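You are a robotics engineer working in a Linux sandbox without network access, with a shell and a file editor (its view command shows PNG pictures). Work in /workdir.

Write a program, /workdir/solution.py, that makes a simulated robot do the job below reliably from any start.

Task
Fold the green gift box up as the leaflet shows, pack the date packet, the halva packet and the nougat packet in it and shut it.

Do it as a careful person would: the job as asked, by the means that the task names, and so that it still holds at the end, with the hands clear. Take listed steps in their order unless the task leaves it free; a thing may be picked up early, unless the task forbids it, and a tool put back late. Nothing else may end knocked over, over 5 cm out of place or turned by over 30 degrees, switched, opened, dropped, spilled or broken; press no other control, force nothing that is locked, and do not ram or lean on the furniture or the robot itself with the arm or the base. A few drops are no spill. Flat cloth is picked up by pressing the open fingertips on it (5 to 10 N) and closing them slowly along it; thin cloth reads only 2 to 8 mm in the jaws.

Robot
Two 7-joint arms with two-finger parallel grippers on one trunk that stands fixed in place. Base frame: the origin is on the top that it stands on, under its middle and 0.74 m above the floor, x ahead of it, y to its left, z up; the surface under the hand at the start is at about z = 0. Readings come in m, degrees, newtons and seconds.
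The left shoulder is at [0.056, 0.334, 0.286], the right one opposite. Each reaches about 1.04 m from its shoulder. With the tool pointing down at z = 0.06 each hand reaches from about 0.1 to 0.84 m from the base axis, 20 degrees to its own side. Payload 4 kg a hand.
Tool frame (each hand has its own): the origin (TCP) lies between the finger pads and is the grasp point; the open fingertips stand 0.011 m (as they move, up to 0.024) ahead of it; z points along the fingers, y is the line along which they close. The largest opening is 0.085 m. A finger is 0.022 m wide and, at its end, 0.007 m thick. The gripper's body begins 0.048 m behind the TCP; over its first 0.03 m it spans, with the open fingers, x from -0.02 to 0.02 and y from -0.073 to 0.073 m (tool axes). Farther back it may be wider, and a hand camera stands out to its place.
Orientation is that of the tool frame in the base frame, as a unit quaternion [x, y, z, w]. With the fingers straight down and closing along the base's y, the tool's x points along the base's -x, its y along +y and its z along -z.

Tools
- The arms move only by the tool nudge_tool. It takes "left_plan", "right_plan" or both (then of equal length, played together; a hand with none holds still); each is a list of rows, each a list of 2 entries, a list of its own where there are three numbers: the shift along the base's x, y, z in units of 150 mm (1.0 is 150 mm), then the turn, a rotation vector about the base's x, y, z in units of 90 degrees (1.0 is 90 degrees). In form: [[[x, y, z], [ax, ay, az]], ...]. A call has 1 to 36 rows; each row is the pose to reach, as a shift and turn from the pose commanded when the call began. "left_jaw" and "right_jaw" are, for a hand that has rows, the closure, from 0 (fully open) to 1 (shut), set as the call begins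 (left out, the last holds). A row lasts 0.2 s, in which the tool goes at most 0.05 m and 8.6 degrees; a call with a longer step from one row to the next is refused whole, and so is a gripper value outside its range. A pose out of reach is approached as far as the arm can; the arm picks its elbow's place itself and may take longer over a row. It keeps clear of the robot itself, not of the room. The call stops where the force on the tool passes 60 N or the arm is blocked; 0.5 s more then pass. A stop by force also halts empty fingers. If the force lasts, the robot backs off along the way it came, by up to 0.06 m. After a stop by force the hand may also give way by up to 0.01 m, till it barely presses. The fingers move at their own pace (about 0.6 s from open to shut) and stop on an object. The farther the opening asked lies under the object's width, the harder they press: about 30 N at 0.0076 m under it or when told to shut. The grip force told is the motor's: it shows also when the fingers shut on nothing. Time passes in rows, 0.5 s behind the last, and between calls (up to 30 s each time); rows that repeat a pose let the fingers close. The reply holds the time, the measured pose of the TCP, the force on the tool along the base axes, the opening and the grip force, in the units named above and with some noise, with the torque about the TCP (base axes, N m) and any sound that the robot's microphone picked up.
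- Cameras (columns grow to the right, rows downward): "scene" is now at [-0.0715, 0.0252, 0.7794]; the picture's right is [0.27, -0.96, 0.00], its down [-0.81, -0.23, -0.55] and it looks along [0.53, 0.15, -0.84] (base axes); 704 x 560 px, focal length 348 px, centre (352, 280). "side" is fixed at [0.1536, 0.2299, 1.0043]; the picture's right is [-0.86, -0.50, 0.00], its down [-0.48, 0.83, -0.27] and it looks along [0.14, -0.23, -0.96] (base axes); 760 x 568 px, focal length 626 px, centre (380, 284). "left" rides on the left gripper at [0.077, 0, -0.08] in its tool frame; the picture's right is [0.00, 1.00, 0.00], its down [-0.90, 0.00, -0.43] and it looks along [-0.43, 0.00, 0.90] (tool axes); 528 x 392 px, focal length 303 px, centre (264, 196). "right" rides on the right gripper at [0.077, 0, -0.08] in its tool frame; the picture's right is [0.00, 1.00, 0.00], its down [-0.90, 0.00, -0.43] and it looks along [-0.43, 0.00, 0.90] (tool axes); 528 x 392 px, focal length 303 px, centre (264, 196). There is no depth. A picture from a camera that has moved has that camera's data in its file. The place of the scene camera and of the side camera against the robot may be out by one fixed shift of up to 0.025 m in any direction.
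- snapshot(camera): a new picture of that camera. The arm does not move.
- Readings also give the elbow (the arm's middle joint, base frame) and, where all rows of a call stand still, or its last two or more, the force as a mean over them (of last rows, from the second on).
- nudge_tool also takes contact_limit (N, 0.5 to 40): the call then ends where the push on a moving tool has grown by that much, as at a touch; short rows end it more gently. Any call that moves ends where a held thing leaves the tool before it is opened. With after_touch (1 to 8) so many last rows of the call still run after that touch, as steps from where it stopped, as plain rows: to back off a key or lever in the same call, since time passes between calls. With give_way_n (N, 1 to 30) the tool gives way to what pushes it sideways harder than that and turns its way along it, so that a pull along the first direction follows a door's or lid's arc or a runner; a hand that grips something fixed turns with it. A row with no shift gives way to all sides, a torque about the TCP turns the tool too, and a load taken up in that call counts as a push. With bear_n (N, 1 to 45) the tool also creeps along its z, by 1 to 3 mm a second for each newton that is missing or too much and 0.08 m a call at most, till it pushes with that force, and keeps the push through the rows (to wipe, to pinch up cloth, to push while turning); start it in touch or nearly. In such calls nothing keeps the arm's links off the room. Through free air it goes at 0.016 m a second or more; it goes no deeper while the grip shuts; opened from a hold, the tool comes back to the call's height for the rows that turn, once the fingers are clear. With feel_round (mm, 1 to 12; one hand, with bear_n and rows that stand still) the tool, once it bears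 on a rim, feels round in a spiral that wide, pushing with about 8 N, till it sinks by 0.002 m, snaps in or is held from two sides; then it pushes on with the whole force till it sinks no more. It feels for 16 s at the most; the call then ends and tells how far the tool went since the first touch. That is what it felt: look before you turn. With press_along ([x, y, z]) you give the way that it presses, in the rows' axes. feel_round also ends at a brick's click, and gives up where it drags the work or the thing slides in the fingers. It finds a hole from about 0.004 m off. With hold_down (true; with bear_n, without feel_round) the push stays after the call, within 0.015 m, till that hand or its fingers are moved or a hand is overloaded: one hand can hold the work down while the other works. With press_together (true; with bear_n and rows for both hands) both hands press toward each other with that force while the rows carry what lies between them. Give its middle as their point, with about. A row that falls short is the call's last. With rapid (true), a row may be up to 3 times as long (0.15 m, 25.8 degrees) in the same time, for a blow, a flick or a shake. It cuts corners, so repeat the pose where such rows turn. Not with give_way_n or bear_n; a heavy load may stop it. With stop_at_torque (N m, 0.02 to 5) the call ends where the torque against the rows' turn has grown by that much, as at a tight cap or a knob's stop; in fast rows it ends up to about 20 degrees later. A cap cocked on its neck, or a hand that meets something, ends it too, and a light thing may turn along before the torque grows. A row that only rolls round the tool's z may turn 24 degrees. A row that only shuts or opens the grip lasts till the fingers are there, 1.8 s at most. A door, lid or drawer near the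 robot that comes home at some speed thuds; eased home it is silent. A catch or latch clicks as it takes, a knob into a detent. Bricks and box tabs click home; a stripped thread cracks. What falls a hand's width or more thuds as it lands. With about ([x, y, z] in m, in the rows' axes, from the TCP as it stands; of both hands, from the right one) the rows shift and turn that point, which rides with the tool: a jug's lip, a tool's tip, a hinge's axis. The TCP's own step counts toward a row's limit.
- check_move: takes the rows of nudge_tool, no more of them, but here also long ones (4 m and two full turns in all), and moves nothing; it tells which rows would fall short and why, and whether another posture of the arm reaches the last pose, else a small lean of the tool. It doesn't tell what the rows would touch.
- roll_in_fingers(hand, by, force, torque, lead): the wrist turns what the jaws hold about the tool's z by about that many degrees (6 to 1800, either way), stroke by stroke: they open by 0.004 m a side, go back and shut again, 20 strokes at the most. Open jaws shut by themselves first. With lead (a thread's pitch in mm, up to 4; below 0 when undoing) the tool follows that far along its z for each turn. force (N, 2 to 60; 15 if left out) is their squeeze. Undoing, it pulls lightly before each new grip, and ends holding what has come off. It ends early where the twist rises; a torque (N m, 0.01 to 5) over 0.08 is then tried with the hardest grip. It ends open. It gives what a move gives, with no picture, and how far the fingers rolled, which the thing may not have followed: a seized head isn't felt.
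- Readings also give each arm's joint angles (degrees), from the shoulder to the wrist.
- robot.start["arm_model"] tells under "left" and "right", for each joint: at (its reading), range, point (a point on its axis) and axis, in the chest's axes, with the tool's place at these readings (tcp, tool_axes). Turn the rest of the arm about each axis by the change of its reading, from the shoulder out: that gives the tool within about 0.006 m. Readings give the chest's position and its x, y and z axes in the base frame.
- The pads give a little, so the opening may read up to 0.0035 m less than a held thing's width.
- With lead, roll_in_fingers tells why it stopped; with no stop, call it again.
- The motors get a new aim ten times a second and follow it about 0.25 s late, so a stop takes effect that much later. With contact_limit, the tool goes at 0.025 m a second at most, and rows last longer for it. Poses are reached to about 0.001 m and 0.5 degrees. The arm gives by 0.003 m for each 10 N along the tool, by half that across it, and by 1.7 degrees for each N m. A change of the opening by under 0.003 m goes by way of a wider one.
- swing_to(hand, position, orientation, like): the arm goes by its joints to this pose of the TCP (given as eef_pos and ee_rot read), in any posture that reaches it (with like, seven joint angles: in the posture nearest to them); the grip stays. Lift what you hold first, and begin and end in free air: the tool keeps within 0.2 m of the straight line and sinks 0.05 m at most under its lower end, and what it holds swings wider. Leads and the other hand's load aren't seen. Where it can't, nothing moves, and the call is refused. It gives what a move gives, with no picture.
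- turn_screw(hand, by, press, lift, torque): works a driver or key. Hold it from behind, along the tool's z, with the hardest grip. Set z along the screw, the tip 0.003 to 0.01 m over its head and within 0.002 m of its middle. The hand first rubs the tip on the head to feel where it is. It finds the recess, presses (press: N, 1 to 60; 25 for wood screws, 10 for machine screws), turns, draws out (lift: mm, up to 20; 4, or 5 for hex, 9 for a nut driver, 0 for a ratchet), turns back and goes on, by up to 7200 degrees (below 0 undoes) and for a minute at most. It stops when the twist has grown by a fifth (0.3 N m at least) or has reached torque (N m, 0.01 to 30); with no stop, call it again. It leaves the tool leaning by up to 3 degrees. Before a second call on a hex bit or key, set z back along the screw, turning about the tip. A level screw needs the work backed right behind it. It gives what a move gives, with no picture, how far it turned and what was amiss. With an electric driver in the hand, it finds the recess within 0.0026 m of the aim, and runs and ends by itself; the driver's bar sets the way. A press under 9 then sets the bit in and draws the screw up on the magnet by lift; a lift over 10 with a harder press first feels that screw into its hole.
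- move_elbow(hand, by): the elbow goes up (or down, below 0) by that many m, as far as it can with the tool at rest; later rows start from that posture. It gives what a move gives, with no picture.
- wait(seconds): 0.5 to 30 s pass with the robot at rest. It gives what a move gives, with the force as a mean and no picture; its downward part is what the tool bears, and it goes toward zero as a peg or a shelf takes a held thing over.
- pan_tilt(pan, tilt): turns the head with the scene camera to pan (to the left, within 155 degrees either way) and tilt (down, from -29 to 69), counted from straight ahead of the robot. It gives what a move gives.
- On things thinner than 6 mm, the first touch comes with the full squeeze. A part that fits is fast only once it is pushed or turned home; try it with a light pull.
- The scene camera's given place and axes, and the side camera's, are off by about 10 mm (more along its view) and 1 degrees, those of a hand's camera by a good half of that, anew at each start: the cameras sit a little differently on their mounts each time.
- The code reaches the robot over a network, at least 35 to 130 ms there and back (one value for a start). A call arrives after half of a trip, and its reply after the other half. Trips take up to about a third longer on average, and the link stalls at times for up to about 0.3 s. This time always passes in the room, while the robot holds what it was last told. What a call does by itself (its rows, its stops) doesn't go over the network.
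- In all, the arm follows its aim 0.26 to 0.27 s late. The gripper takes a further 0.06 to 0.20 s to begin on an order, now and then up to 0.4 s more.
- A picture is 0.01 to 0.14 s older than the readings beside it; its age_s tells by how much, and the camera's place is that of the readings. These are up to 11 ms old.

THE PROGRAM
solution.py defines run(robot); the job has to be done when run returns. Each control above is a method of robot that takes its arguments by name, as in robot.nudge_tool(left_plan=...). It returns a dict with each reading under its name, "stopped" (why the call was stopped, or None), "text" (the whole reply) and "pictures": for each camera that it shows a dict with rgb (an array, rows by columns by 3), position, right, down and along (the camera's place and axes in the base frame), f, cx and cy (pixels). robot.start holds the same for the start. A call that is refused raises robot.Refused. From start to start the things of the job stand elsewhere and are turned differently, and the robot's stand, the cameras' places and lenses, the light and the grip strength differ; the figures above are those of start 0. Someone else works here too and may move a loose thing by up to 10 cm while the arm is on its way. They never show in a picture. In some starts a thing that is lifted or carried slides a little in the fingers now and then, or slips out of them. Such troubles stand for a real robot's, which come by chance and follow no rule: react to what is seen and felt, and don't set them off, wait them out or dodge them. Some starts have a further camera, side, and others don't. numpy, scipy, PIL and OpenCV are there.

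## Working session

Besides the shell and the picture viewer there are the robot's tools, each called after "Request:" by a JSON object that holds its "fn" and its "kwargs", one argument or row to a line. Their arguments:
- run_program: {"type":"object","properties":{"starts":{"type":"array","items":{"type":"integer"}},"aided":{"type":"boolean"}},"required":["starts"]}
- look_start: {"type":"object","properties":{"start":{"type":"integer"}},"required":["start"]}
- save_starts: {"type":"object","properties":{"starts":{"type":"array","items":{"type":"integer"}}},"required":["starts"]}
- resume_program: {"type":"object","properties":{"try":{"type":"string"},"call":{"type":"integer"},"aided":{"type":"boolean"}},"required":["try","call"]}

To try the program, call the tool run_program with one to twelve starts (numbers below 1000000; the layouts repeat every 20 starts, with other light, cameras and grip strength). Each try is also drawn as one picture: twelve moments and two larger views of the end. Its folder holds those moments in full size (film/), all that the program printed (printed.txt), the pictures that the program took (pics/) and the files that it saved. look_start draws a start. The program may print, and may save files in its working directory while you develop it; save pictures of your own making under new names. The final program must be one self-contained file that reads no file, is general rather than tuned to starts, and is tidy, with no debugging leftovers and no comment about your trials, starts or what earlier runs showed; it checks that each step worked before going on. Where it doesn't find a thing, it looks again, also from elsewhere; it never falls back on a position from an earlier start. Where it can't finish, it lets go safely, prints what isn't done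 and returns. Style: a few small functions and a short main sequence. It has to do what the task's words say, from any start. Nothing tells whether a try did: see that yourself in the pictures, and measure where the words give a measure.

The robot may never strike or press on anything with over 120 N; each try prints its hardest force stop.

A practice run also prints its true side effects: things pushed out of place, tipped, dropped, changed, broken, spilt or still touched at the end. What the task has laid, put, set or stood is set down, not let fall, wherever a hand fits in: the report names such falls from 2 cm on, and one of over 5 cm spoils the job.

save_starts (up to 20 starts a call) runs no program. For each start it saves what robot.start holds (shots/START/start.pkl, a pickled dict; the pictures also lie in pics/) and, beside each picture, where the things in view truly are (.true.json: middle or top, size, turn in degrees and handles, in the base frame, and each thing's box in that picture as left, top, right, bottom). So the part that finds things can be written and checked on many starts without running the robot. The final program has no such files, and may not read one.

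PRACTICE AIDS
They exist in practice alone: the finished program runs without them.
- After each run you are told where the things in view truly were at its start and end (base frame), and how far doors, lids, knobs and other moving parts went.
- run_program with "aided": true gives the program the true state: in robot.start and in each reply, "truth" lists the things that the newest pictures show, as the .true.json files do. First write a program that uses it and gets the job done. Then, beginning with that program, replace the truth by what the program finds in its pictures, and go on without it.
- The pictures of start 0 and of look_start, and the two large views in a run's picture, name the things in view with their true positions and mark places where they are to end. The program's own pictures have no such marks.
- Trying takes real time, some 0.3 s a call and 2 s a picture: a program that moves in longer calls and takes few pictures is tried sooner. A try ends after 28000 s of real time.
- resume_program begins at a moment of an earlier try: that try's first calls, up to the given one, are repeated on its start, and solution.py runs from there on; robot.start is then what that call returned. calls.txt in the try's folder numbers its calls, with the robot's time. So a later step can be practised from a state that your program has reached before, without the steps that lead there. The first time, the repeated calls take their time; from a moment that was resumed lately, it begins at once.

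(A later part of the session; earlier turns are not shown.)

```bash
cd /workdir/src; cat d_steps.py
```

```text
# ---------------------------------------------------------------- the hand's ways, in the box frame

SHUT = 4
HIGH = 245


class Move(NamedTuple):
    """One hand's way: its poses, its opening, the longest step of a row, and a wait or a lasting push at the end."""
    hand: str
    path: list
    opening: float = None
    step: float = 45
    wait: float = 0
    push: float = 0


def mirrored(moves):
    return [move._replace(hand=OTHER[move.hand], path=[MIRROR @ pose @ MIRROR for pose in move.path]) for move in moves]


def tool(yaw=0, lean_x=0, lean_y=0):
    """The hand pointing down, turned by yaw, with its body leaning toward x and y."""
    return spin(-lean_y, lean_x) @ spin(z=yaw) @ spin(y=180)


def finger_length(opening):
    """How far the fingertips stand ahead of the TCP."""
    return np.sqrt(57.5 ** 2 - (opening / 2 - 5.5) ** 2) - 33.1


def at(point, attitude, opening=0, x=0, y=0):
    """The pose that has the spot (x, y) at the level of the fingertips on the point."""
    return shift(*point) @ attitude @ shift(-x, -y, -finger_length(opening))


def over(pose):
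    return shift(z=max(0, HIGH - pose[2, 3])) @ pose


def press_floor(point, attitude):
    pose = at((*point, 5), attitude)
    return [Move('left', [over(pose), shift(z=25) @ pose], SHUT), Move('left', [pose], push=30)], [Move('left', [over(pose)])]


def pinch_wall(x, away=0):
    pose = at((x, 94.5, 25), tool())
    grip = [Move('left', [over(pose), pose], 30), Move('left', [pose] * 4, 2), Move('left', [shift(z=-1) @ pose])]
    return grip, [Move('left', [pose] * 2, 26), Move('left', [over(pose), shift(y=away) @ over(pose)])]


class Crease:
    """Poses for two fingertips side by side at a flat panel's crease. Here x points from the panel across the crease."""

    def __init__(self, origin, length, opening, yaw):
        self.origin, self.length, self.opening, self.yaw = origin, length, opening, yaw

    def tips(self, first, second=None, lean=0):
        """The fingertips' leading edges at these (x, z)."""
        first, second = np.array(first), np.array(first if second is None else second)
        twist, tilt = np.degrees(np.arcsin((first - second) / (self.opening + 7)))
        x, z = (first + second) / 2
        attitude = spin(z=-twist) @ spin(x=tilt) @ tool(self.yaw, -lean)
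        return self.origin @ at((x, 0, z), attitude, self.opening, x=-11 * cos(self.yaw))

    @staticmethod
    def face(angle, radius, gap=1.5):
        """A point on the underside of the panel when it is raised by that angle."""
        return -radius * cos(angle) - gap * sin(angle), 1.5 + radius * sin(angle) - gap * cos(angle)

    def get_under(self, hand, press, rise):
        """One fingertip rubs the edge upward, the other slips under it, then the first follows."""
        near, far, inside = -self.length - 5, -self.length - 14, press - self.length
        start = self.tips((near, 8), (far, 8))
        yield Move(hand, [over(start), start], self.opening)
        low = -0.5
        yield Move(hand, [self.tips(*pair) for pair in (
            ((near, low), (far, low)), ((inside, low), (near, low)), ((inside, rise), (near, low)),
            ((inside, rise), (inside, low)), ((near + 2, rise), (inside + 1, low)),
            ((near + 2, low), (inside + 1, low)), ((inside, low), (inside, low)))], step=8)

    def carry(self, angle, up, press, lean):
        """The panel's edge rests on the fingers' flanks, that far up from their tips."""
        x = -self.length * cos(angle) + up * sin(lean) + press * cos(lean)
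        return self.tips((x, self.length * sin(angle) - up * cos(lean) + press * sin(lean) / 2), lean=lean)

    def overfold(self, hand, angle, lean):
        """Holds the wall far over, so that it springs back to upright."""
        yield Move(hand, [self.tips(self.face(a, 45), lean=lean) for a in (110, 130, 150, angle)], step=15, wait=10)
        back = ((150, 0), (130, 0), (110, 5), (90, 10), (70, 20))
        yield Move(hand, [self.tips(self.face(a, 45), lean=lean + more) for a, more in back], step=30)

    def stride(self, angle, start, end, lean):
        """The fingertips step down the panel one after the other."""
        old, new = ([self.face(angle, radius, gap) for gap in (1.5, 11.5)] for radius in (start, end))
        pairs = (old[0], old[1]), (old[0], new[1]), (old[0], new[0]), (old[1], new[0]), (new[1], new[0]), (new[0], new[0])
        return [self.tips(*pair, lean) for pair in pairs]


def raise_front():
    crease = Crease(frame(-59, 0, 0), 57.5, 85, 0)
    yield from crease.get_under('right', 6, 7)
    rising = ((12, 6, 7, 4), (18, 6, 7, 8), (25, 6, 6, 12), (35, 6, 5, 15), (45, 10, 4, 15), (55, 14, 3, 15))
    upright = [crease.tips(crease.face(angle, 45), lean=20) for angle in (75, 92)]
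    yield Move('right', [crease.carry(*stage) for stage in rising] + upright, step=8)
    yield from crease.overfold('right', 161, 20)
    yield Move('right', [crease.tips((-35, 90)), over(crease.tips((-35, 90)))])


def raise_back():
    """Lifts wall and lid by the far edge. The hand then turns its camera away from the lid and goes down to the wall."""
    origin = frame(59, 0, 180)
    crease = Crease(origin, 223.5, 85, 180)
    yield from crease.get_under('left', 4, 14)
    rising = ((7, 3, 4), (12, 3, 8), (18, 3, 12), (25, 3, 15), (35, 2, 15), (45, 2, 15), (55, 1, 15), (68, 1, 18))
    yield Move('left', [crease.carry(angle, 14, press, lean) for angle, press, lean in rising], step=25)
    x, z = crease.face(75, 198.5)
    yield Move('left', [Crease(origin, 0, 0, 180).tips((x, z), lean=20)], SHUT)
    turning = [origin @ at((x - 10, 0, z + 3), tool(yaw, -20)) for yaw in (240, 300, 360)]
    crease, upright = Crease(origin, 0, 85, 0), crease.face(88, 187.5)
    yield Move('left', turning + [Crease(origin, 0, 0, 0).tips(upright, lean=25)])
    yield Move('left', [crease.tips(upright, lean=25)] * 3, 85)
    down = crease.stride(88, 187.5, 155, 25) + [crease.tips(crease.face(90, 76), lean=25)] + crease.stride(90, 76, 45, 25)
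    yield Move('left', down, step=25)
    yield from crease.overfold('left', 175, 25)
    away = at((240, 0, 130), tool(180, 20))
    yield Move('left', [at((139, 0, 40), tool(180, 45)), away, over(away)])


def fold_ears():
    """The shut fingers sweep each ear far into the box and let it spring back to square."""
    def behind(end, angle, z, lean_x=0, lean_y=0, radius=40):
        yaw = 0.9 * lean_y
        gap = 1.5 + 11 * abs(cos(angle - end * yaw)) + 7 * abs(sin(angle - end * yaw))
        point = end * (59 - radius * sin(angle) + gap * cos(angle)), 95 + radius * cos(angle) + gap * sin(angle), z
        return at(point, tool(yaw, lean_x, lean_y))

    start = at((-108, 122, 14), tool(0, -4))
    yield Move('left', [over(start), start], SHUT)
    sweep = ((0, 14, -4), (25, 18, -5), (50, 24, -5), (75, 31, -3), (95, 35, 0), (115, 30, 4), (135, 24, 8), (156, 18, 8))
    yield Move('left', [behind(-1, *stage) for stage in sweep], step=20, wait=3)
    back = ((135, 16, 8, 3), (115, 14, 8, 10), (95, 13, 8, 15), (65, 13, 8, 15), (55, 90, 8, 15))
    yield Move('left', [behind(-1, *stage) for stage in back], step=30)
    yield Move('left', [at(point, tool(38, 5, 42)) for point in ((20, 185, 80), (112, 175, 50), (112, 132, 24))])
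    sweep = ((-25, 22, 5, 42, 47), (0, 20, 5, 42, 46), (25, 20, 4, 38, 44), (50, 23, 0, 30, 42), (75, 30, -3, 18),
             (95, 35, -5, 8), (115, 30, -8, 3), (135, 24, -8), (160, 18, -8))
    yield Move('left', [behind(1, *stage) for stage in sweep], step=20, wait=3)
    back = ((135, 16, -6), (115, 14, -6, 6), (95, 13, -6, 15), (70, 13, -6, 22))
    away = at((20, 140, 90), tool(20, -10, 20))
    yield Move('left', [behind(1, *stage) for stage in back] + [away, over(at((10, 150, 90), tool(30, 0, 10)))], step=30)


def fold_side():
    """Raises the outer wall, rolls the inner wall over the ears with one finger and squeezes it home."""
    crease = Crease(frame(0, 98, -90), 123, 56, 180)

    def finger(point, lean, opening=56, edge=1, turn=90):
        x = point[0] - edge * (11 * cos(turn) + 3.5 * sin(turn))
        return crease.origin @ at((x, 31.5 * cos(turn), point[1]), tool(180 - turn, -lean), opening, y=-opening / 2 - 3.5)

    def rolled(angle, radius):
        return (1 + 7 * sin(angle / 2) + radius * sin(angle) - 1.5 * cos(angle),
                59.5 + 7 * cos(angle / 2) + radius * cos(angle) + 1.5 * sin(angle))

    yield from crease.get_under('left', 5, 10)
    rising = ((8, 5, 4), (14, 5, 8), (22, 5, 12), (35, 4, 15), (50, 3, 15), (65, 2, 15))
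    upright = crease.face(80, 106)
    yield Move('left', [crease.carry(angle, 10, press, lean) for angle, press, lean in rising] + [crease.tips(upright, lean=15)], step=20)
    yield Move('left', [finger(upright, 15, turn=turn) for turn in (30, 60, 90)])
    yield Move('left', [finger(rolled(angle, 42), 15) for angle in (0, 25, 50, 75, 90, 105)], step=15)
    for angle, radius, lean in ((125, 44, 10), (145, 46, 6), (160, 49, 2)):
        opening = (rolled(angle, radius)[0] + 1.5) / cos(lean)
        yield Move('left', [finger(rolled(angle, radius), lean, opening, -1)] * 2, opening, step=10)
    for x, z, opening in ((20, 9, 24), (15, 7, 19), (10.5, 5.5, 15), (6, 4, 11)):
        yield Move('left', [finger((x, z), -6, opening, -1)] * 3, opening, step=10)
    yield Move('left', [at((0, 93, 12), tool())] * 3 + [at((0, 93, 90), tool())], 25)
    yield Move('left', [at((0, 87, 90), tool()), at((0, 87, 66), tool())], SHUT)
    yield Move('left', [at((0, 87, z), tool()) for z in (59, 59, 59, 50, 50, 50)], step=5)
    yield Move('left', [over(at((0, 87, 100), tool()))])


LEFT = np.array([0, 1.0, 0])
HINGE = np.array([64, 0, 59.3])


def lid_axes(elevation):
    """The way from the lid's hinge to its flap, and the way its inner face looks."""
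    return np.array([cos(elevation), 0, sin(elevation)]), np.array([-sin(elevation), 0, cos(elevation)])


def jaws(point, body, closing, camera, opening=0, side=0):
    """The hand with its body, its line of closing and its camera in these directions from the point.

    With side 1 or -1, the point is the tip of that finger instead of the middle between the two.
    """
    x = np.cross(closing, body)
    x *= np.sign(x @ camera) / np.linalg.norm(x)
    attitude = np.eye(4)
    attitude[:3, :3] = np.c_[x, np.cross(x, body), -body]
    return at(point, attitude, opening, y=side * np.sign(attitude[:3, 1] @ closing) * opening / 2)


def fold_wing():
    """Rolls the wing over in the jaws, then squeezes it against the lid."""
    def pinched(elevation, angle, opening=0, out=0):
        along, inward = lid_axes(elevation)
        wing = cos(angle) * LEFT + sin(angle) * inward
        body = cos(40) * wing + sin(40) * along
        point = HINGE + 66 * along + 87 * LEFT + 24 * wing + out * body
        return jaws(point, body, cos(angle) * inward - sin(angle) * LEFT, along, opening)

    def astride(elevation, angle, radius, opening, out=0, side=1):
        along, inward = lid_axes(elevation)
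        body = cos(40) * LEFT + sin(40) * along
        point = HINGE + 68 * along + (87 + radius * cos(angle) + 1.5 * sin(angle)) * LEFT + out * body
        point += (radius * sin(angle) - 1.5 * cos(angle) - 7 * (angle < 85)) * inward
        return jaws(point, body, inward, along, opening, side)

    yield Move('left', [at((80, 180, 230), tool(90)), pinched(48, 0, 60, 70), pinched(48, 0, 60)], 60)
    yield Move('left', [pinched(48, 0)] * 4, 0)
    yield Move('left', [pinched(48 - 10 * k, 128 * k) for k in np.linspace(0, 1, 10)] +
               [pinched(38 + 8 * k, 128 - 62 * k) for k in np.linspace(0, 1, 5)])
    yield Move('left', [pinched(46, 66)] * 3 + [pinched(46, 66, 0, 55), pinched(42, 30, 0, 80)], 30)
    yield Move('left', [astride(34, 66, 34, 42, 50), astride(34, 66, 34, 42)], 42)
    sweep = ((46, 66, 34), (54, 70, 35), (60, 78, 38), (60, 90, 38), (60, 105, 38))
    yield Move('left', [astride(*stage, 42) for stage in sweep], step=20)
    for angle in (120, 135, 150, 160):
        opening = 38 * sin(angle) - 1.5 * cos(angle) - 0.5
        yield Move('left', [astride(60, angle, 38, opening)] * 2, opening, step=10, wait=8 * (angle == 160))
    for opening in (30, 62):
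        yield Move('left', [astride(60, 180, 38, opening, 0, -1)] * 2, opening, step=8)
    away = [astride(elevation, 180, 20, 62, out, -1) for elevation, out in ((60, 0), (48, 0), (48, 90))]
    yield Move('left', away + [at((80, 200, 230), tool(90))], step=20)


def fold_flap():
    """Rolls the flap over in the jaws."""
    body, closing = lid_axes(78)

    def pinched(elevation, angle, radius=26):
        flap, inward = lid_axes(elevation + angle)
        return jaws(HINGE + 114.5 * lid_axes(elevation)[0] + radius * flap - 35 * LEFT, flap, inward, LEFT)

    def astride(elevation, gap=0, out=0):
        return jaws(HINGE + 165 * lid_axes(elevation)[0] + (out - 24) * body - gap * closing - 35 * LEFT, body, closing, LEFT, 60, -1)

    yield Move('right', [astride(48, 12, 70), astride(48, 12), astride(55), astride(65), astride(74)], 60)
    for opening, gap in ((40, 1.5), (20, 1.5), (0, 0)):
        point = HINGE + 114.5 * lid_axes(74)[0] + 26 * body - gap * closing - 35 * LEFT
        yield Move('right', [jaws(point, body, closing, LEFT, opening, -1)] * 2, opening, step=5)
    yield Move('right', [pinched(74, 4)] + [pinched(74 - 52 * k, 4 + 111 * k) for k in np.linspace(0, 1, 9)] +
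               [pinched(22 + 26 * k, 115 - 63 * k) for k in np.linspace(0, 1, 5)])
    yield Move('right', [pinched(48, 52)] * 3 + [pinched(48, 52, 80)], 40)


def astride_flap(elevation, tilt, opening=37, inset=None):
    """One finger on the lid and one on the flap, which it keeps bent inward."""
    along, inward = lid_axes(elevation)
    inset = inset or opening * sin(tilt) - (opening * cos(tilt) - 2) * cos(117) / sin(117) - 1.5
    return jaws(HINGE + (114.5 - inset) * along - 1.5 * inward - 35 * LEFT, *lid_axes(elevation - tilt), LEFT, opening, -1)


def swing_lid():
    """Catches the flap from above and brings the lid over the box."""
    body, closing = lid_axes(78)

    def on_flap(elevation, angle, radius, out=0):
        flap, inward = lid_axes(elevation + angle)
        point = HINGE + 114.5 * lid_axes(elevation)[0] + radius * flap - 1.5 * inward - 35 * LEFT
        return jaws(point - 7 * (angle < 85) * closing + out * body, body, closing, LEFT, 37, 1)

    yield Move('right', [on_flap(36, 52, 35, 75), on_flap(36, 52, 35)], 37)
    sweep = ((48, 52, 35), (60, 57, 35), (72, 64, 35), (78, 75, 35), (78, 90, 35))
    yield Move('right', [on_flap(*stage) for stage in sweep] + [astride_flap(78 + 2 * tilt, tilt) for tilt in (0, 6, 12)], step=20)


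def tuck_lid():
    """Steers the flap in behind the front wall, lets go of it and presses the lid down."""
    sweep = ((112, 17), (120, 21), (128, 25), (140, 31), (152, 36), (158, 38), (162, 38))
    yield Move('right', [astride_flap(*stage) for stage in sweep], step=10)
    for opening in (55, 70):
        yield Move('right', [astride_flap(162, 38, opening, 34)] * 2, opening, step=5)
    yield Move('right', [astride_flap(elevation, elevation - 120, 70, 34) for elevation in (170, 176, 181)], step=10, wait=3)
    away = [astride_flap(elevation, elevation - 120, 70, 34) for elevation in (170, 150, 125)]
    yield Move('right', away + [over(away[-1])], step=20)


def towing(folds):
    """How the box is held to move it: by its front wall or, while flat, in the notches between ears and wings."""
    if folds:
        pose = at((-59, -30, 32), tool(-90))
        return [Move('right', [over(pose), pose], 26), Move('right', [pose] * 4, 0)], [Move('right', [pose] * 3 + [over(pose)], 26)]
    pose = at((123.5, 124.5, -2), tool(90))
    way = [shift(-40, 80) @ over(pose), shift(z=80) @ pose, shift(z=12) @ pose, pose]
    return [[move, *mirrored([move])] for move in (Move('left', way, 0), Move('left', way[1::-1]))]


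def slide_packet(hand, side):
    """The shut fingers slide the packet that was just set down toward that side."""
    way = ((-14, 85), (-14, 8), (18, 8), (12, 8), (10, 85))
    poses = [at((4, side * y, z), tool()) for y, z in way]
    return [Move(hand, poses[:1] * 4, SHUT), Move(hand, poses[1:2], step=15), Move(hand, poses[2:4], step=4), Move(hand, poses[4:])]


class Step(NamedTuple):
    """A step of the leaflet: how one hand holds the box, what follows, the creases' angles after it and its tabs' clicks."""
    name: str
    hold: list
    work: list
    folds: dict
    clicks: int = 0


def step(name, holding, work, folds, side='left'):
    """Steps are written for the left of the box; those on the right are their mirror images."""
    hold, work = holding[0], [*work, *holding[1]]
    if side == 'right':
        hold, work = mirrored(hold), mirrored(work)
    return Step(name.format(side), hold, work, {crease.format(side): angle for crease, angle in folds.items()}, 2 * (folds is SIDE))


def by_right(holding):
    return [mirrored(moves) for moves in holding]


ON_FLOOR = press_floor((0, 55), tool(265, 5, 12))
EARS = {'{} front ear': 90, '{} back ear': 90}
SIDE = {'{} outer': 90, '{} top': 90, '{} inner': 90}
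FOLDING = (
    (step('raise the front wall', press_floor((22, 0), tool(180, 12)), raise_front(),
          {'front': 90, 'left front ear': -29, 'right front ear': -29}),
     step('raise the back wall', by_right(press_floor((-28, 0), tool())), raise_back(),
          {'back': 85, 'lid': -37, 'left back ear': -28, 'right back ear': -28})),
    (step('fold the {} ears in', by_right(ON_FLOOR), fold_ears(), EARS),),
    (step('fold the {} ears in', by_right(ON_FLOOR), fold_ears(), EARS, 'right'),
     step('fold the {} side', by_right(ON_FLOOR), fold_side(), SIDE, 'right')),
    (step('fold the {} side', by_right(pinch_wall(0)), fold_side(), SIDE),),
    (step('fold the {} wing', by_right(pinch_wall(0)), fold_wing(), {'{} wing': 97}),),
    (step('fold the {} wing', by_right(pinch_wall(0)), fold_wing(), {'{} wing': 97}, 'right'),
     step('fold the flap', pinch_wall(-35), fold_flap(), {'flap': 53})))
SHUTTING = (Step('shut the lid', pinch_wall(-35)[0], [*swing_lid(), *pinch_wall(-35, 170)[1], *tuck_lid()], {'lid': 92, 'flap': 90}),)
```

```bash
cd /workdir/src; cat e_arms.py
```

```text
# ---------------------------------------------------------------- moving

HOME = {'left': at((350, 520, 226), tool(135)), 'right': at((330, -250, 226), tool(-135))}
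POSTURE = {'left': [-40, 10, -10, 110, 0, 60, 77], 'right': [10, 5, -10, 118, 0, 55, 28]}


def in_rows(start, goals, step):
    """Divides the hands' ways into rows that are short enough."""
    rows = []
    for goal in goals:
        lengths = np.linalg.norm([difference(a, b) for a, b in zip(start, goal)], axis=2)
        count = max(1, int(np.ceil(np.max(lengths / (step, min(8, step / 2))))))
        rows += [[between(a, b, k / count) for a, b in zip(start, goal)] for k in range(1, count + 1)]
        start = goal
    return rows


class Arms:
    """Moves the hands through poses in the base frame and keeps the last readings."""

    def __init__(self, robot):
        self.robot, self.reply, self.clicks = robot, robot.start, 0
        self.aims = {hand: self.pose(hand) for hand in SIGN}

    def pose(self, hand):
        pose = shift(*np.multiply(self.reply[f'{hand}_eef_pos'], 1000))
        pose[:3, :3] = Rotation.from_quat(self.reply[f'{hand}_ee_rot']).as_matrix()
        return pose

    def opening(self, hand):
        return 1000 * self.reply[f'{hand}_opening']

    def plan(self, hand, poses):
        return [np.divide(difference(self.aims[hand], pose), [[150], [90]]).tolist() for pose in poses]

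    def can_go(self, hand, poses):
        return 'every row is in reach' in self.robot.check_move(**{f'{hand}_plan': self.plan(hand, poses)})['text']

    def go(self, paths, step=45, opening=None, **options):
        """Returns True if the way ended early at the touch that contact_limit asks for."""
        if opening is not None:
            options.update({f'{hand}_jaw': float(np.clip(1 - opening / 85, 0, 1)) for hand in paths})
        rows = list(zip(*paths.values()))
        while rows:
            rows = in_rows([self.aims[hand] for hand in paths], rows, step)
            done = min(len(rows), 22)
            plans = {f'{hand}_plan': self.plan(hand, poses) for hand, poses in zip(paths, zip(*rows[:done]))}
            self.reply = self.robot.nudge_tool(**plans, **options)
            self.clicks += ' '.join(re.findall('heard:.*', self.reply['text'])).count('click')
            stop = self.reply['stopped']
            self.aims.update({hand: self.pose(hand) if stop or 'bear_n' in options else pose for hand, pose in zip(paths, rows[done - 1])})
            if stop and 'held thing left' in stop:
                done = int(re.search(r'row (\d+)', stop).group(1)) - 1
            elif stop and 'contact_limit' in options:
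                return True
            elif stop or re.search('out of reach|would meet', self.reply['text']):
                self.aims.update({hand: self.pose(hand) for hand in paths})
                raise Trouble(stop or 'a hand cannot get where it should')
            rows = rows[done:]
        return False

    def perform(self, moves, box=np.eye(4)):
        for move in moves:
            path = [box @ pose for pose in move.path]
            self.go({move.hand: path}, move.step, move.opening)
            if move.push:
                self.go({move.hand: path[-1:] * 6}, bear_n=move.push, hold_down=True, press_along=[0, 0, -1])
            if move.wait:
                self.reply = self.robot.wait(seconds=move.wait)

    def go_home(self, turning=True):
        """Lifts the hands, takes them out of the picture and gives the arms their usual posture."""
        ends = {hand: HOME[hand] if turning else shift(*difference(aim, HOME[hand])[0]) @ aim for hand, aim in self.aims.items()}
        self.go({hand: [over(self.aims[hand]), ends[hand]] for hand in SIGN})
        for hand, pose in HOME.items():
            self.reply = self.robot.swing_to(hand=hand, position=(pose[:3, 3] / 1000).tolist(), like=POSTURE[hand],
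                                             orientation=Rotation.from_matrix(pose[:3, :3]).as_quat().tolist())
        self.aims = {hand: self.pose(hand) for hand in SIGN}

    def let_go(self, hands):
        """Opens the hands a little and lifts them, one after the other."""
        for hand in hands:
            self.aims[hand] = pose = self.pose(hand)
            with suppress(Trouble):
                self.go({hand: [pose] * 3 + [over(pose)]}, 20, self.opening(hand) + 15)


class Eyes:
    """Takes pictures, with each camera's mount corrected as far as it is known."""

    def __init__(self, robot):
        self.robot = robot
        self.mounts = {camera: np.zeros(6) for camera in ('scene', 'left', 'right')}

    def view(self, camera='scene'):
        return View(self.robot.snapshot(camera=camera)['pictures'][camera], camera, self.mounts[camera])


def look_around(arms, eyes, hand, point):
    """Pictures of the table around a point, from three sides."""
    views = []
    for yaw in (225, 135, 45):
        arms.go({hand: [at((*point[:2], HIGH), tool(SIGN[hand] * yaw))]}, opening=85)
        views.append(eyes.view(hand))
    arms.go_home()
    return views


def locate(view, box, folds):
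    return fit_box([view], [search_box(view, box, folds, range(-30, 31, 2))], folds)


def compare(view, box, folds, ignored):
    """How many pixels disagree with the box so folded, how many it covers, and where it then lies."""
    try:
        box = locate(view, box, folds)
    except Trouble:
        return np.inf, 0, box
    green, covered = greenness(view.rgb), silhouette(view, box, folds) > 0
    return ndimage.binary_opening(np.where(covered, green < 0, green > 0) & ~ignored).sum(), covered.sum(), box


def apart(first, second):
    """How far two poses are apart, with a degree counted as a millimetre."""
    return np.linalg.norm(difference(first, second))


def calibrate(arms, eyes):
    """Finds the flat blank, and corrects all cameras by looking at it from several sides."""
    for _ in range(3):
        views = [eyes.view()]
        guess = search_box(views[0], np.eye(4), {}, range(-180, 180, 3))
        for hand, sign in SIGN.items():
            views += look_around(arms, eyes, hand, apply(guess, (90, sign * 70, 0)))
        if apart(locate(views[0], guess, {}), locate(eyes.view(), guess, {})) < 2:
            return fit_box(views, [search_box(view, guess, {}, range(-6, 7, 2)) for view in views], {}, eyes.mounts)
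    raise Trouble('the blank does not lie still')
```

```bash
cd /workdir/src; cat g_job.py h_main.py
```

```text
# ---------------------------------------------------------------- the job

SLOTS = {'date': 1, 'halva': -1, 'nougat': 0}
LOOKOUTS = ((250, 300), (250, -50), (480, 300), (480, -50))


def folded(stages):
    return {crease: angle for stage in stages for step in stage for crease, angle in step.folds.items()}


class Job:
    """What is known of the box, the loose packets and the table, and the work on them."""

    def __init__(self, robot):
        self.arms, self.eyes = Arms(robot), Eyes(robot)
        self.folds, self.shape, self.packets, self.set_aside = {}, {}, {packet.name: packet for packet in PACKETS}, {}
        self.box = self.centres = self.things = self.table = self.other_green = None

    def survey(self):
        self.arms.go_home(turning=False)
        self.box = calibrate(self.arms, self.eyes)
        view = self.eyes.view()
        self.centres = TABLE[::2, ::2][distance_to(bare_table(view, self.box))[::2, ::2] < 50]
        self.other_green = ndimage.binary_dilation(greenness(view.rgb) > 0, iterations=2)
        self.other_green &= ~ndimage.binary_dilation(silhouette(view, self.box, {}), iterations=5)
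        self.find_packets(view)
        self.things = things_on_table(view, self.box, self.packets.values())
        outlines = [apply(packet.pose, rectangle(*packet.size)) for packet in self.packets.values()]
        self.table = cells_under(np.vstack([*outlines, apply(self.box, box_points({})), *COLUMNS]))

    def look(self):
        """With the hands at home, finds the box and the loose packets anew."""
        view = self.eyes.view()
        self.box = locate(view, self.box, self.shape)
        self.find_packets(view)

    def find_packets(self, view):
        hidden = cv2.dilate(silhouette(view, self.box, self.shape), np.ones((9, 9)))
        for name, packet in self.packets.items():
            score, seen = search_packet(view, packet, self.centres)
            if score > 0.6:
                self.packets[name] = seen
            elif packet.pose is None:
                self.packets[name] = self.search(seen)
            elif not cv2.remap(hidden, view.project(packet.pose[None, None, :3, 3]).astype(np.float32), None, 0):
                score, seen = search_packet(view, packet, around(packet.pose, 8))
                self.packets[name] = seen if score > 0.3 else self.search(packet)

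    def search(self, packet):
        """Looks for a packet with the hands' cameras."""
        for x, y in (np.clip(packet.pose[:2, 3], (250, -150), (480, 400)), *LOOKOUTS):
            views = look_around(self.arms, self.eyes, 'left' if y > 100 else 'right', (x, y))
            score, seen = max((search_packet(view, packet, self.centres) for view in views), key=lambda found: found[0])
            if score > 0.6:
                return seen
        raise Trouble(f'the {packet.name} packet is nowhere to be seen')

    def obstacles(self, name, *boxes):
        """The distances from the low and from the tall things that a hand has to mind when it handles that packet."""
        low = [footprint(packet) for packet in self.packets.values() if packet.name != name]
        upright = [points[points[:, 2] > 30] for points in (apply(box, box_points(folds)) for box, folds in boxes)]
        tall = [cells_under(points) for points in upright if len(points)]
        return distance_to(np.any([self.things, *low], axis=0)), distance_to(np.any([MAST, *tall], axis=0))

    def prepare(self, stages):
        """Sets aside the packets that would be in the way or hard to grasp, and moves the box to suit the first stage."""
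        for _ in range(8):
            self.look()
            places, passed, blocking = plan_stages(self.box, self.folds, stages, self.things, list(self.packets.values()))
            finished = places[-1], folded(FOLDING)
            awkward = [name for name, packet in self.packets.items()
                       if np.linalg.norm(packet.pose[:2, 3] - self.set_aside.get(name, np.inf)) > 15
                       and (name in blocking or grasp_choices(packet, *self.obstacles(name, finished), places[-1])[0][0] > 1)]
            try:
                if awkward:
                    self.move_packet(awkward[0], passed, finished)
                elif apart(places[0], self.box) > 1:
                    self.move_box(places[0])
                else:
                    return
            except Trouble as trouble:
                self.recover(trouble, SIGN)
        raise Trouble('the box cannot be got ready')

    def recover(self, trouble, hands):
        print(f'{trouble}; trying again')
        self.arms.let_go(hands)
        self.arms.go_home()

    def move_box(self, goal):
        grip, release = towing(self.folds)
        self.arms.perform(grip, self.box)
        way = [between(self.box, goal, part) for part in np.linspace(0, 1, 7)]
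        self.arms.go({move.hand: [box @ move.path[-1] for box in way] for move in grip}, 10)
        self.arms.perform(release, goal)
        self.arms.go_home()
        self.box = goal

    def carry(self, choices, goal_for):
        """Carries a packet with the first of the grasps whose whole way is in reach. Returns the hand and the goal."""
        for _, move, packet in choices[:12]:
            hand, down, goal = move.hand, move.path[-1], goal_for(move, packet)
            way = route(hand, packet.pose, goal, self.box, self.folds) @ down
            if self.arms.can_go(hand, [*packet.pose @ move.path, *way, goal @ down]):
                break
        else:
            raise Trouble(f'no hand gets at the {packet.name} packet')
        way[0], reached = shift(z=90) @ self.grip(move, packet), 0
        try:
            for reached, pose in enumerate(way):
                self.arms.go({hand: [pose]}, 25)
                self.check_grip(hand, packet)
            self.set_down(hand, packet, down[2, 3])
        except Trouble:
            if self.holds(hand, packet):
                self.arms.go({hand: way[reached::-1]}, 25)
                self.set_down(hand, packet, down[2, 3])
            raise
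        return hand, goal

    def grip(self, move, packet):
        """Looks at a packet from close by and grips it. Returns the hand's pose."""
        hand, (_, hover, near, down) = move.hand, move.path
        self.arms.perform([move._replace(path=move.path[:2])], packet.pose)
        score, seen = search_packet(self.eyes.view(hand), packet, around(packet.pose, 24))
        pose = min((seen.pose @ spin(z=end) for end in (0, 180)), key=lambda pose: apart(pose, packet.pose))
        self.seen = score, packet.name, pose
        if score < 0.5 or apart(pose, packet.pose) > 20:
            raise Trouble(f'the {packet.name} packet is not where it was')
        self.arms.go({hand: [pose @ hover, pose @ near]})
        if self.arms.go({hand: [pose @ down]}, 10, contact_limit=6):
            raise Trouble(f'the fingers met something above the {packet.name} packet')
        self.arms.go({hand: [pose @ down] * 4}, opening=packet.size[1] - 9)
        self.check_grip(hand, packet)
        return pose @ down

    def holds(self, hand, packet):
        return abs(self.arms.opening(hand) - packet.size[1]) < 6

    def check_grip(self, hand, packet):
        if not self.holds(hand, packet):
            raise Trouble(f'the {packet.name} packet is not in the fingers')

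    def set_down(self, hand, packet, height):
        """Lowers the packet in the fingers until it stands, and only then lets go."""
        above = self.arms.aims[hand]
        self.arms.go({hand: [shift(z=height - 3 - above[2, 3]) @ above]}, 10, contact_limit=3)
        self.check_grip(hand, packet)
        if self.arms.pose(hand)[2, 3] > height + 18:
            raise Trouble(f'something is under the {packet.name} packet')
        self.arms.go({hand: [self.arms.aims[hand]] * 3}, opening=packet.size[1] + 7)
        self.arms.go({hand: [above]}, 15)

    def move_packet(self, name, passed, finished):
        now = self.box, self.folds
        _, spot = self.carry(grasp_choices(self.packets[name], *self.obstacles(name, now)),
                             lambda move, packet: choose_spot(packet, move, self.table, passed, *self.obstacles(name, now, finished)))
        self.packets[name], self.set_aside[name] = self.packets[name]._replace(pose=spot), spot[:2, 3]
        self.arms.go_home()

    def pack(self, name):
        """Sets a packet on the box's floor and slides it to its side, where the open fingers would not fit."""
        side = SLOTS[name]
        for _ in range(5):
            self.prepare([SHUTTING])
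            try:
                goal = self.box @ shift(4, 26 * side)
                choices = grasp_choices(self.packets[name], *self.obstacles(name, (self.box, self.folds)), goal)
                hand, _ = self.carry(choices, lambda *_: goal)
                if side:
                    self.arms.perform(slide_packet(hand, side), self.box)
                self.arms.go_home()
                self.check_slot(name)
                del self.packets[name]
                return
            except Trouble as trouble:
                self.recover(trouble, SIGN)
        raise Trouble(f'the {name} packet cannot be packed')

    def check_slot(self, name):
        view = self.eyes.view()
        self.box = locate(view, self.box, self.shape)
        top = apply(self.box, [(x, 55 * SLOTS[name] + y, 23) for x in range(-10, 31, 2) for y in range(-10, 11, 2)])
        self.share = [100 * np.mean(greenness(view.sample(view.project(top[None]))) > 0)]
        if np.mean(greenness(view.sample(view.project(top[None]))) > 0) > 0.5:
            raise Trouble(f'the {name} packet does not show in the box')

    def fold(self, step, later):
        """Does a step of the leaflet, and again if the picture or the tabs' silence shows that it did not take."""
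        clicks = self.arms.clicks + step.clicks
        for tries_left in (2, 1, 0):
            self.prepare(later)
            try:
                self.arms.perform(step.hold, self.box)
                if apart(locate(self.eyes.view(), self.box, self.shape), self.box) > 6:
                    raise Trouble('the box has moved')
                self.arms.perform(step.work, self.box)
                self.arms.go_home()
            except Trouble as trouble:
                self.recover(trouble, (step.work[0].hand, step.hold[0].hand))
            if self.shows(step) and (self.arms.clicks >= clicks or not tries_left):
                self.folds = self.shape
                return
        raise Trouble('the card does not stay folded')

    def shows(self, step):
        """Whether the picture agrees better with the step done than with it half done or not begun."""
        view = self.eyes.view()
        shapes = [{**self.folds, **{crease: np.interp(part, (0, 1), (self.folds.get(crease, 0), angle)) for crease, angle in step.folds.items()}}
                  for part in (1, 0.5, 0)]
        fits = [compare(view, self.box, shape, self.other_green) for shape in shapes]
        best = np.argmin([wrong for wrong, _, _ in fits])
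        self.shape, (wrong, area, self.box) = shapes[best], fits[best]
        self.share = [fit[0] for fit in fits] + [area]
        return best == 0 and wrong < 0.17 * area


def run(robot):
    job, stages = Job(robot), FOLDING + (SHUTTING,)
    work = [('look at the table', job.survey)]
    for number, stage in enumerate(stages):
        if stage is SHUTTING:
            work += [(f'pack the {name} packet', partial(job.pack, name)) for name in SLOTS]
        work += [(step.name, partial(job.fold, step, (stage[k:], *stages[number + 1:]))) for k, step in enumerate(stage)]
    work = resume(job, work)
    try:
        while work:
            work[0][1]()
            report(job, work.pop(0)[0])
        print('The box is folded, packed and shut.')
    except (Trouble, robot.Refused) as trouble:
        print(f'Stopped: {trouble}. Not done: {", ".join(name for name, _ in work)}.')
        job.arms.let_go(SIGN)
```

```bash
cd /workdir/src; cat b_vision.py c_packets.py
```

```text
# ---------------------------------------------------------------- seeing

CELL = 4
TABLE = np.stack(np.meshgrid(np.arange(-80, 800, CELL), np.arange(-520, 800, CELL), indexing='ij'), -1)


class View:
    """A picture and where it was taken from."""

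    def __init__(self, picture, camera, mount):
        self.camera = camera
        self.rgb = cv2.GaussianBlur(picture['rgb'].astype(np.float32), (0, 0), 0.6)
        self.focus, self.centre = picture['f'], np.array([picture['cx'], picture['cy']]) - 0.5
        self.nominal = np.eye(4)
        self.nominal[:3] = np.c_[picture['right'], picture['down'], picture['along'], np.multiply(picture['position'], 1000)]
        self.remount(mount)

    def remount(self, mount):
        self.pose = self.nominal @ shift(*mount[:3]) @ spin(*mount[3:])

    def project(self, points):
        local = apply(np.linalg.inv(self.pose), points)
        return self.centre + self.focus * local[..., :2] / np.maximum(local[..., 2:], 1)

    def sample(self, pixels):
        return cv2.remap(self.rgb, pixels.astype(np.float32), None, cv2.INTER_LINEAR)

    def from_above(self, grid, height):
        return self.sample(self.project(np.dstack([grid, np.full(grid.shape[:2], height)])))


def greenness(rgb):
    """1 for the box's green, -1 for anything else and 0 where it is too dark to tell."""
    red, green, blue = np.moveaxis(rgb, -1, 0)
    is_green = (green - red > 0.1 * (green + red) + 3) & (green > 1.08 * blue)
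    return np.where(is_green, 1, np.where(green > 55, -1, 0)).astype(np.float32)


def faces_seen(view, box, folds):
    """The corners, in the box frame, of that face of each panel which is turned to the camera."""
    eye = apply(np.linalg.inv(box), view.pose[:3, 3])
    faces = {}
    for name, pose in panel_poses(folds).items():
        height = 3 * (apply(np.linalg.inv(pose), eye)[2] > 0)
        faces[name] = apply(pose, [(x, y, height) for x, y in PANELS[name][3]])
    return faces


def silhouette(view, box, folds):
    mask = np.zeros(view.rgb.shape[:2], np.uint8)
    for corners in faces_seen(view, box, folds).values():
        cv2.fillPoly(mask, [np.round(view.project(apply(box, corners)) * 16).astype(np.int32)], 1, shift=4)
    return mask


def search_box(view, box, folds, turns):
    """The pose, among the given turns and all shifts, at which the box covers the picture's green best."""
    pixels = view.project(np.dstack([TABLE, np.full(TABLE.shape[:2], 3)])).astype(np.float32)
    green = greenness(view.sample(pixels))
    around = np.stack(np.meshgrid(*[np.arange(-320, 321, CELL)] * 2, indexing='ij'), -1)
    middle = (len(around) // 2,) * 2
    best = -np.inf
    for turn in turns:
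        turned = box @ spin(z=turn)
        shape = np.zeros(around.shape[:2], np.uint8)
        for corners in faces_seen(view, turned, folds).values():
            eye, corners = view.pose[:3, 3], apply(turned, corners)
            shadow = eye + (corners - eye) * (eye[2] - 3) / (eye[2] - corners[:, 2:]) - box[:3, 3]
            cv2.fillPoly(shape, [np.round(shadow[:, 1::-1] / CELL + middle).astype(np.int32)], 1)
        pattern = 2.0 * shape - cv2.dilate(shape, np.ones((11, 11)))
        score = cv2.filter2D(green, -1, pattern, borderType=cv2.BORDER_CONSTANT)
        if score.max() > best:
            best = score.max()
            found = frame(*TABLE[np.unravel_index(score.argmax(), score.shape)], place_of(turned)[2])
    return found


def box_edges(view, box, folds, reach):
    """Points on the box's firm outline, the pixels at which the picture shows them, and the outline's normals."""
    loose = ('ear', 'lid', 'wing', 'flap') if 'back' in folds else ('front ear',) if folds else ()
    sides = [along_outline(corners, 4) for name, corners in faces_seen(view, box, folds).items() if not name.endswith(loose)]
    points, directions = (np.vstack(part) for part in zip(*sides))
    pixels = view.project(apply(box, points))
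    normals = (view.project(apply(box, points + directions)) - pixels) @ [[0, 1], [-1, 0]]
    normals /= np.linalg.norm(normals, axis=1, keepdims=True)
    steps = np.arange(-reach, reach + 0.1, 0.5)
    lines = (pixels[:, None] + normals[:, None] * steps[:, None]).astype(np.float32)
    covered = cv2.remap(silhouette(view, box, folds), lines, None, cv2.INTER_NEAREST)
    flip = covered[:, -1] == 1
    normals[flip], lines[flip], covered[flip] = -normals[flip], lines[flip, ::-1], covered[flip, ::-1]
    colours = view.sample(lines)
    good = (covered == (steps < 0))[:, abs(steps) > 1.6].all(axis=1)
    good &= (greenness(colours[:, 0]) > 0) & (greenness(colours[:, -1]) < 0)
    level = (colours[..., 1] - colours[..., 0])[good]
    level = (level - level[:, -1:]) / np.maximum(level[:, :1] - level[:, -1:], 1)
    offsets = np.clip(3 * level - 1, 0, 1).sum(axis=1) * 0.5 - reach - 0.25
    return points[good], pixels[good] + normals[good] * offsets[:, None], normals[good]


def fit_box(views, guesses, folds, mounts=()):
    """The box's pose from its outline in the views. Also corrects the mounts of the cameras that are given."""
    values = np.concatenate([place_of(guesses[-1]), *(mounts[camera] for camera in mounts)])
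    doubt = np.concatenate([[1e4] * 3, *([15] * 3 + [1] * 3 if camera == 'scene' else [5] * 3 + [0.6] * 3 for camera in mounts)])

    def misfit(values, edges):
        for camera, mount in zip(mounts, values[3:].reshape(-1, 6)):
            mounts[camera] = mount
            for view in views:
                if view.camera == camera:
                    view.remount(mount)
        gaps = [((view.project(apply(frame(*values[:3]), points)) - pixels) * normals).sum(axis=1)
                for view, (points, pixels, normals) in zip(views, edges)]
        return np.concatenate(gaps + [values / doubt])

    for reach, slack in ((9, 3), (6, 1), (4, 0.4), (4, 0.4)):
        edges = [box_edges(view, guess, folds, reach) for view, guess in zip(views, guesses)]
        values = least_squares(misfit, values, args=(edges,), loss='cauchy', f_scale=slack, x_scale='jac').x
        gaps = misfit(values, edges)
        guesses = [frame(*values[:3])] * len(views)
    if np.sum(abs(gaps) < 1) < 25:
        raise Trouble('the outline of the box is not in sight')
    return guesses[0]


class Packet(NamedTuple):
    """A packet's name, its length, width and height as it lies, and how its shades differ from the table's."""
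    name: str
    size: tuple
    contrast: tuple
    pose: np.ndarray = None


PACKETS = (Packet('date', (85, 45, 22), (-0.5, 0.7, 0.55)),
           Packet('halva', (70, 45, 20), (0.18, 0.05, 0.17)),
           Packet('nougat', (80, 34, 20), (-0.05, 0.6, -0.42)))
GLARE = np.array([0.4, -0.1, -0.25])


def shades(rgb):
    """Brightness, redness and yellowness, on a scale at which the light only adds to them."""
    red, green, blue = np.moveaxis(np.log(rgb + 4), -1, 0)
    return np.stack([green, 3 * (red - green), 3 * (green - blue)], -1)


def rectangle(length, width, height=0):
    return np.array([(x, y, height) for x, y in symmetric([(-length / 2, width / 2), (length / 2, width / 2)])])


def packet_scores(view, packet, centres, yaw, gap):
    """How well the packet's rim shows in the picture if it lies at each of the centres; 1 at best."""
    points, directions = along_outline(apply(spin(z=yaw), rectangle(*packet.size))[:, :2], 3.5 * gap)
    outward, rim = directions @ [[0, 1], [-1, 0]], centres[:, None] + points
    hidden = ((view.pose[:2, 3] - rim) * outward).sum(axis=2) < 0
    inside = view.sample(view.project(np.dstack([rim - gap * outward, np.full(hidden.shape, packet.size[2])])))
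    outside = view.sample(view.project(np.dstack([rim + gap * outward, packet.size[2] * hidden])))
    likeness = []
    for wanted in (np.array(packet.contrast), 0.45 * np.array(packet.contrast) + 0.55 * GLARE):
        contrast = (shades(inside) - shades(outside)) / (wanted @ wanted)
        likeness.append(np.tanh(1.5 * contrast @ wanted) / (1 + (np.cross(contrast, wanted) ** 2).sum(axis=2)))
    return np.maximum(likeness[0], 0.8 * likeness[1]).mean(axis=1)


def search_packet(view, packet, centres):
    """The best score for the packet near any of the centres, and the packet with that pose."""
    yaws, best = np.arange(0, 180, 12), 0
    for gap, spread in ((4, 1.5), (2.5, 0.5), (1.5, 0)):
        scores = np.array([packet_scores(view, packet, centres, yaw, gap) for yaw in yaws])
        turn, index = np.unravel_index(scores.argmax(), scores.shape)
        best, pose = max(best, scores.max()), frame(*centres[index], yaws[turn])
        centres = centres[index] + spread * np.array(list(itertools.product(range(-5, 6), repeat=2)))
        yaws = yaws[turn] + 2 * spread * np.arange(-4, 5)
    return best, packet._replace(pose=pose)


def around(pose, reach):
    return pose[:2, 3] + np.array(list(itertools.product(range(-reach, reach + 1, 4), repeat=2)))


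def bare_table(view, box):
    """The cells of TABLE that are under the flat blank, or around it and not cut off by an edge in the picture."""
    fine, coarse = (cv2.GaussianBlur(shades(view.rgb) * (1, 0.5, 0.5), (0, 0), blur) for blur in (1, 1.8))
    pixels = view.project(np.dstack([TABLE, np.zeros(TABLE.shape[:2])])).astype(np.float32)
    edges = cv2.remap(cv2.dilate(np.linalg.norm(fine - coarse, axis=2), np.ones((2, 2))), pixels, None, cv2.INTER_LINEAR)
    blank = ndimage.binary_dilation(cv2.remap(silhouette(view, box, {}), pixels, None, cv2.INTER_NEAREST), iterations=3)
    smooth = ndimage.binary_opening((edges < 0.013) & ~blank, np.ones((4, 4)))
    regions = ndimage.label(smooth)[0]
    labels, contact = np.unique(regions[ndimage.binary_dilation(blank, iterations=3)], return_counts=True)
    things = ~blank & ~np.isin(regions, labels[(labels > 0) & (contact > 20)])
    return ~ndimage.binary_opening(things, np.ones((4, 4)))
```

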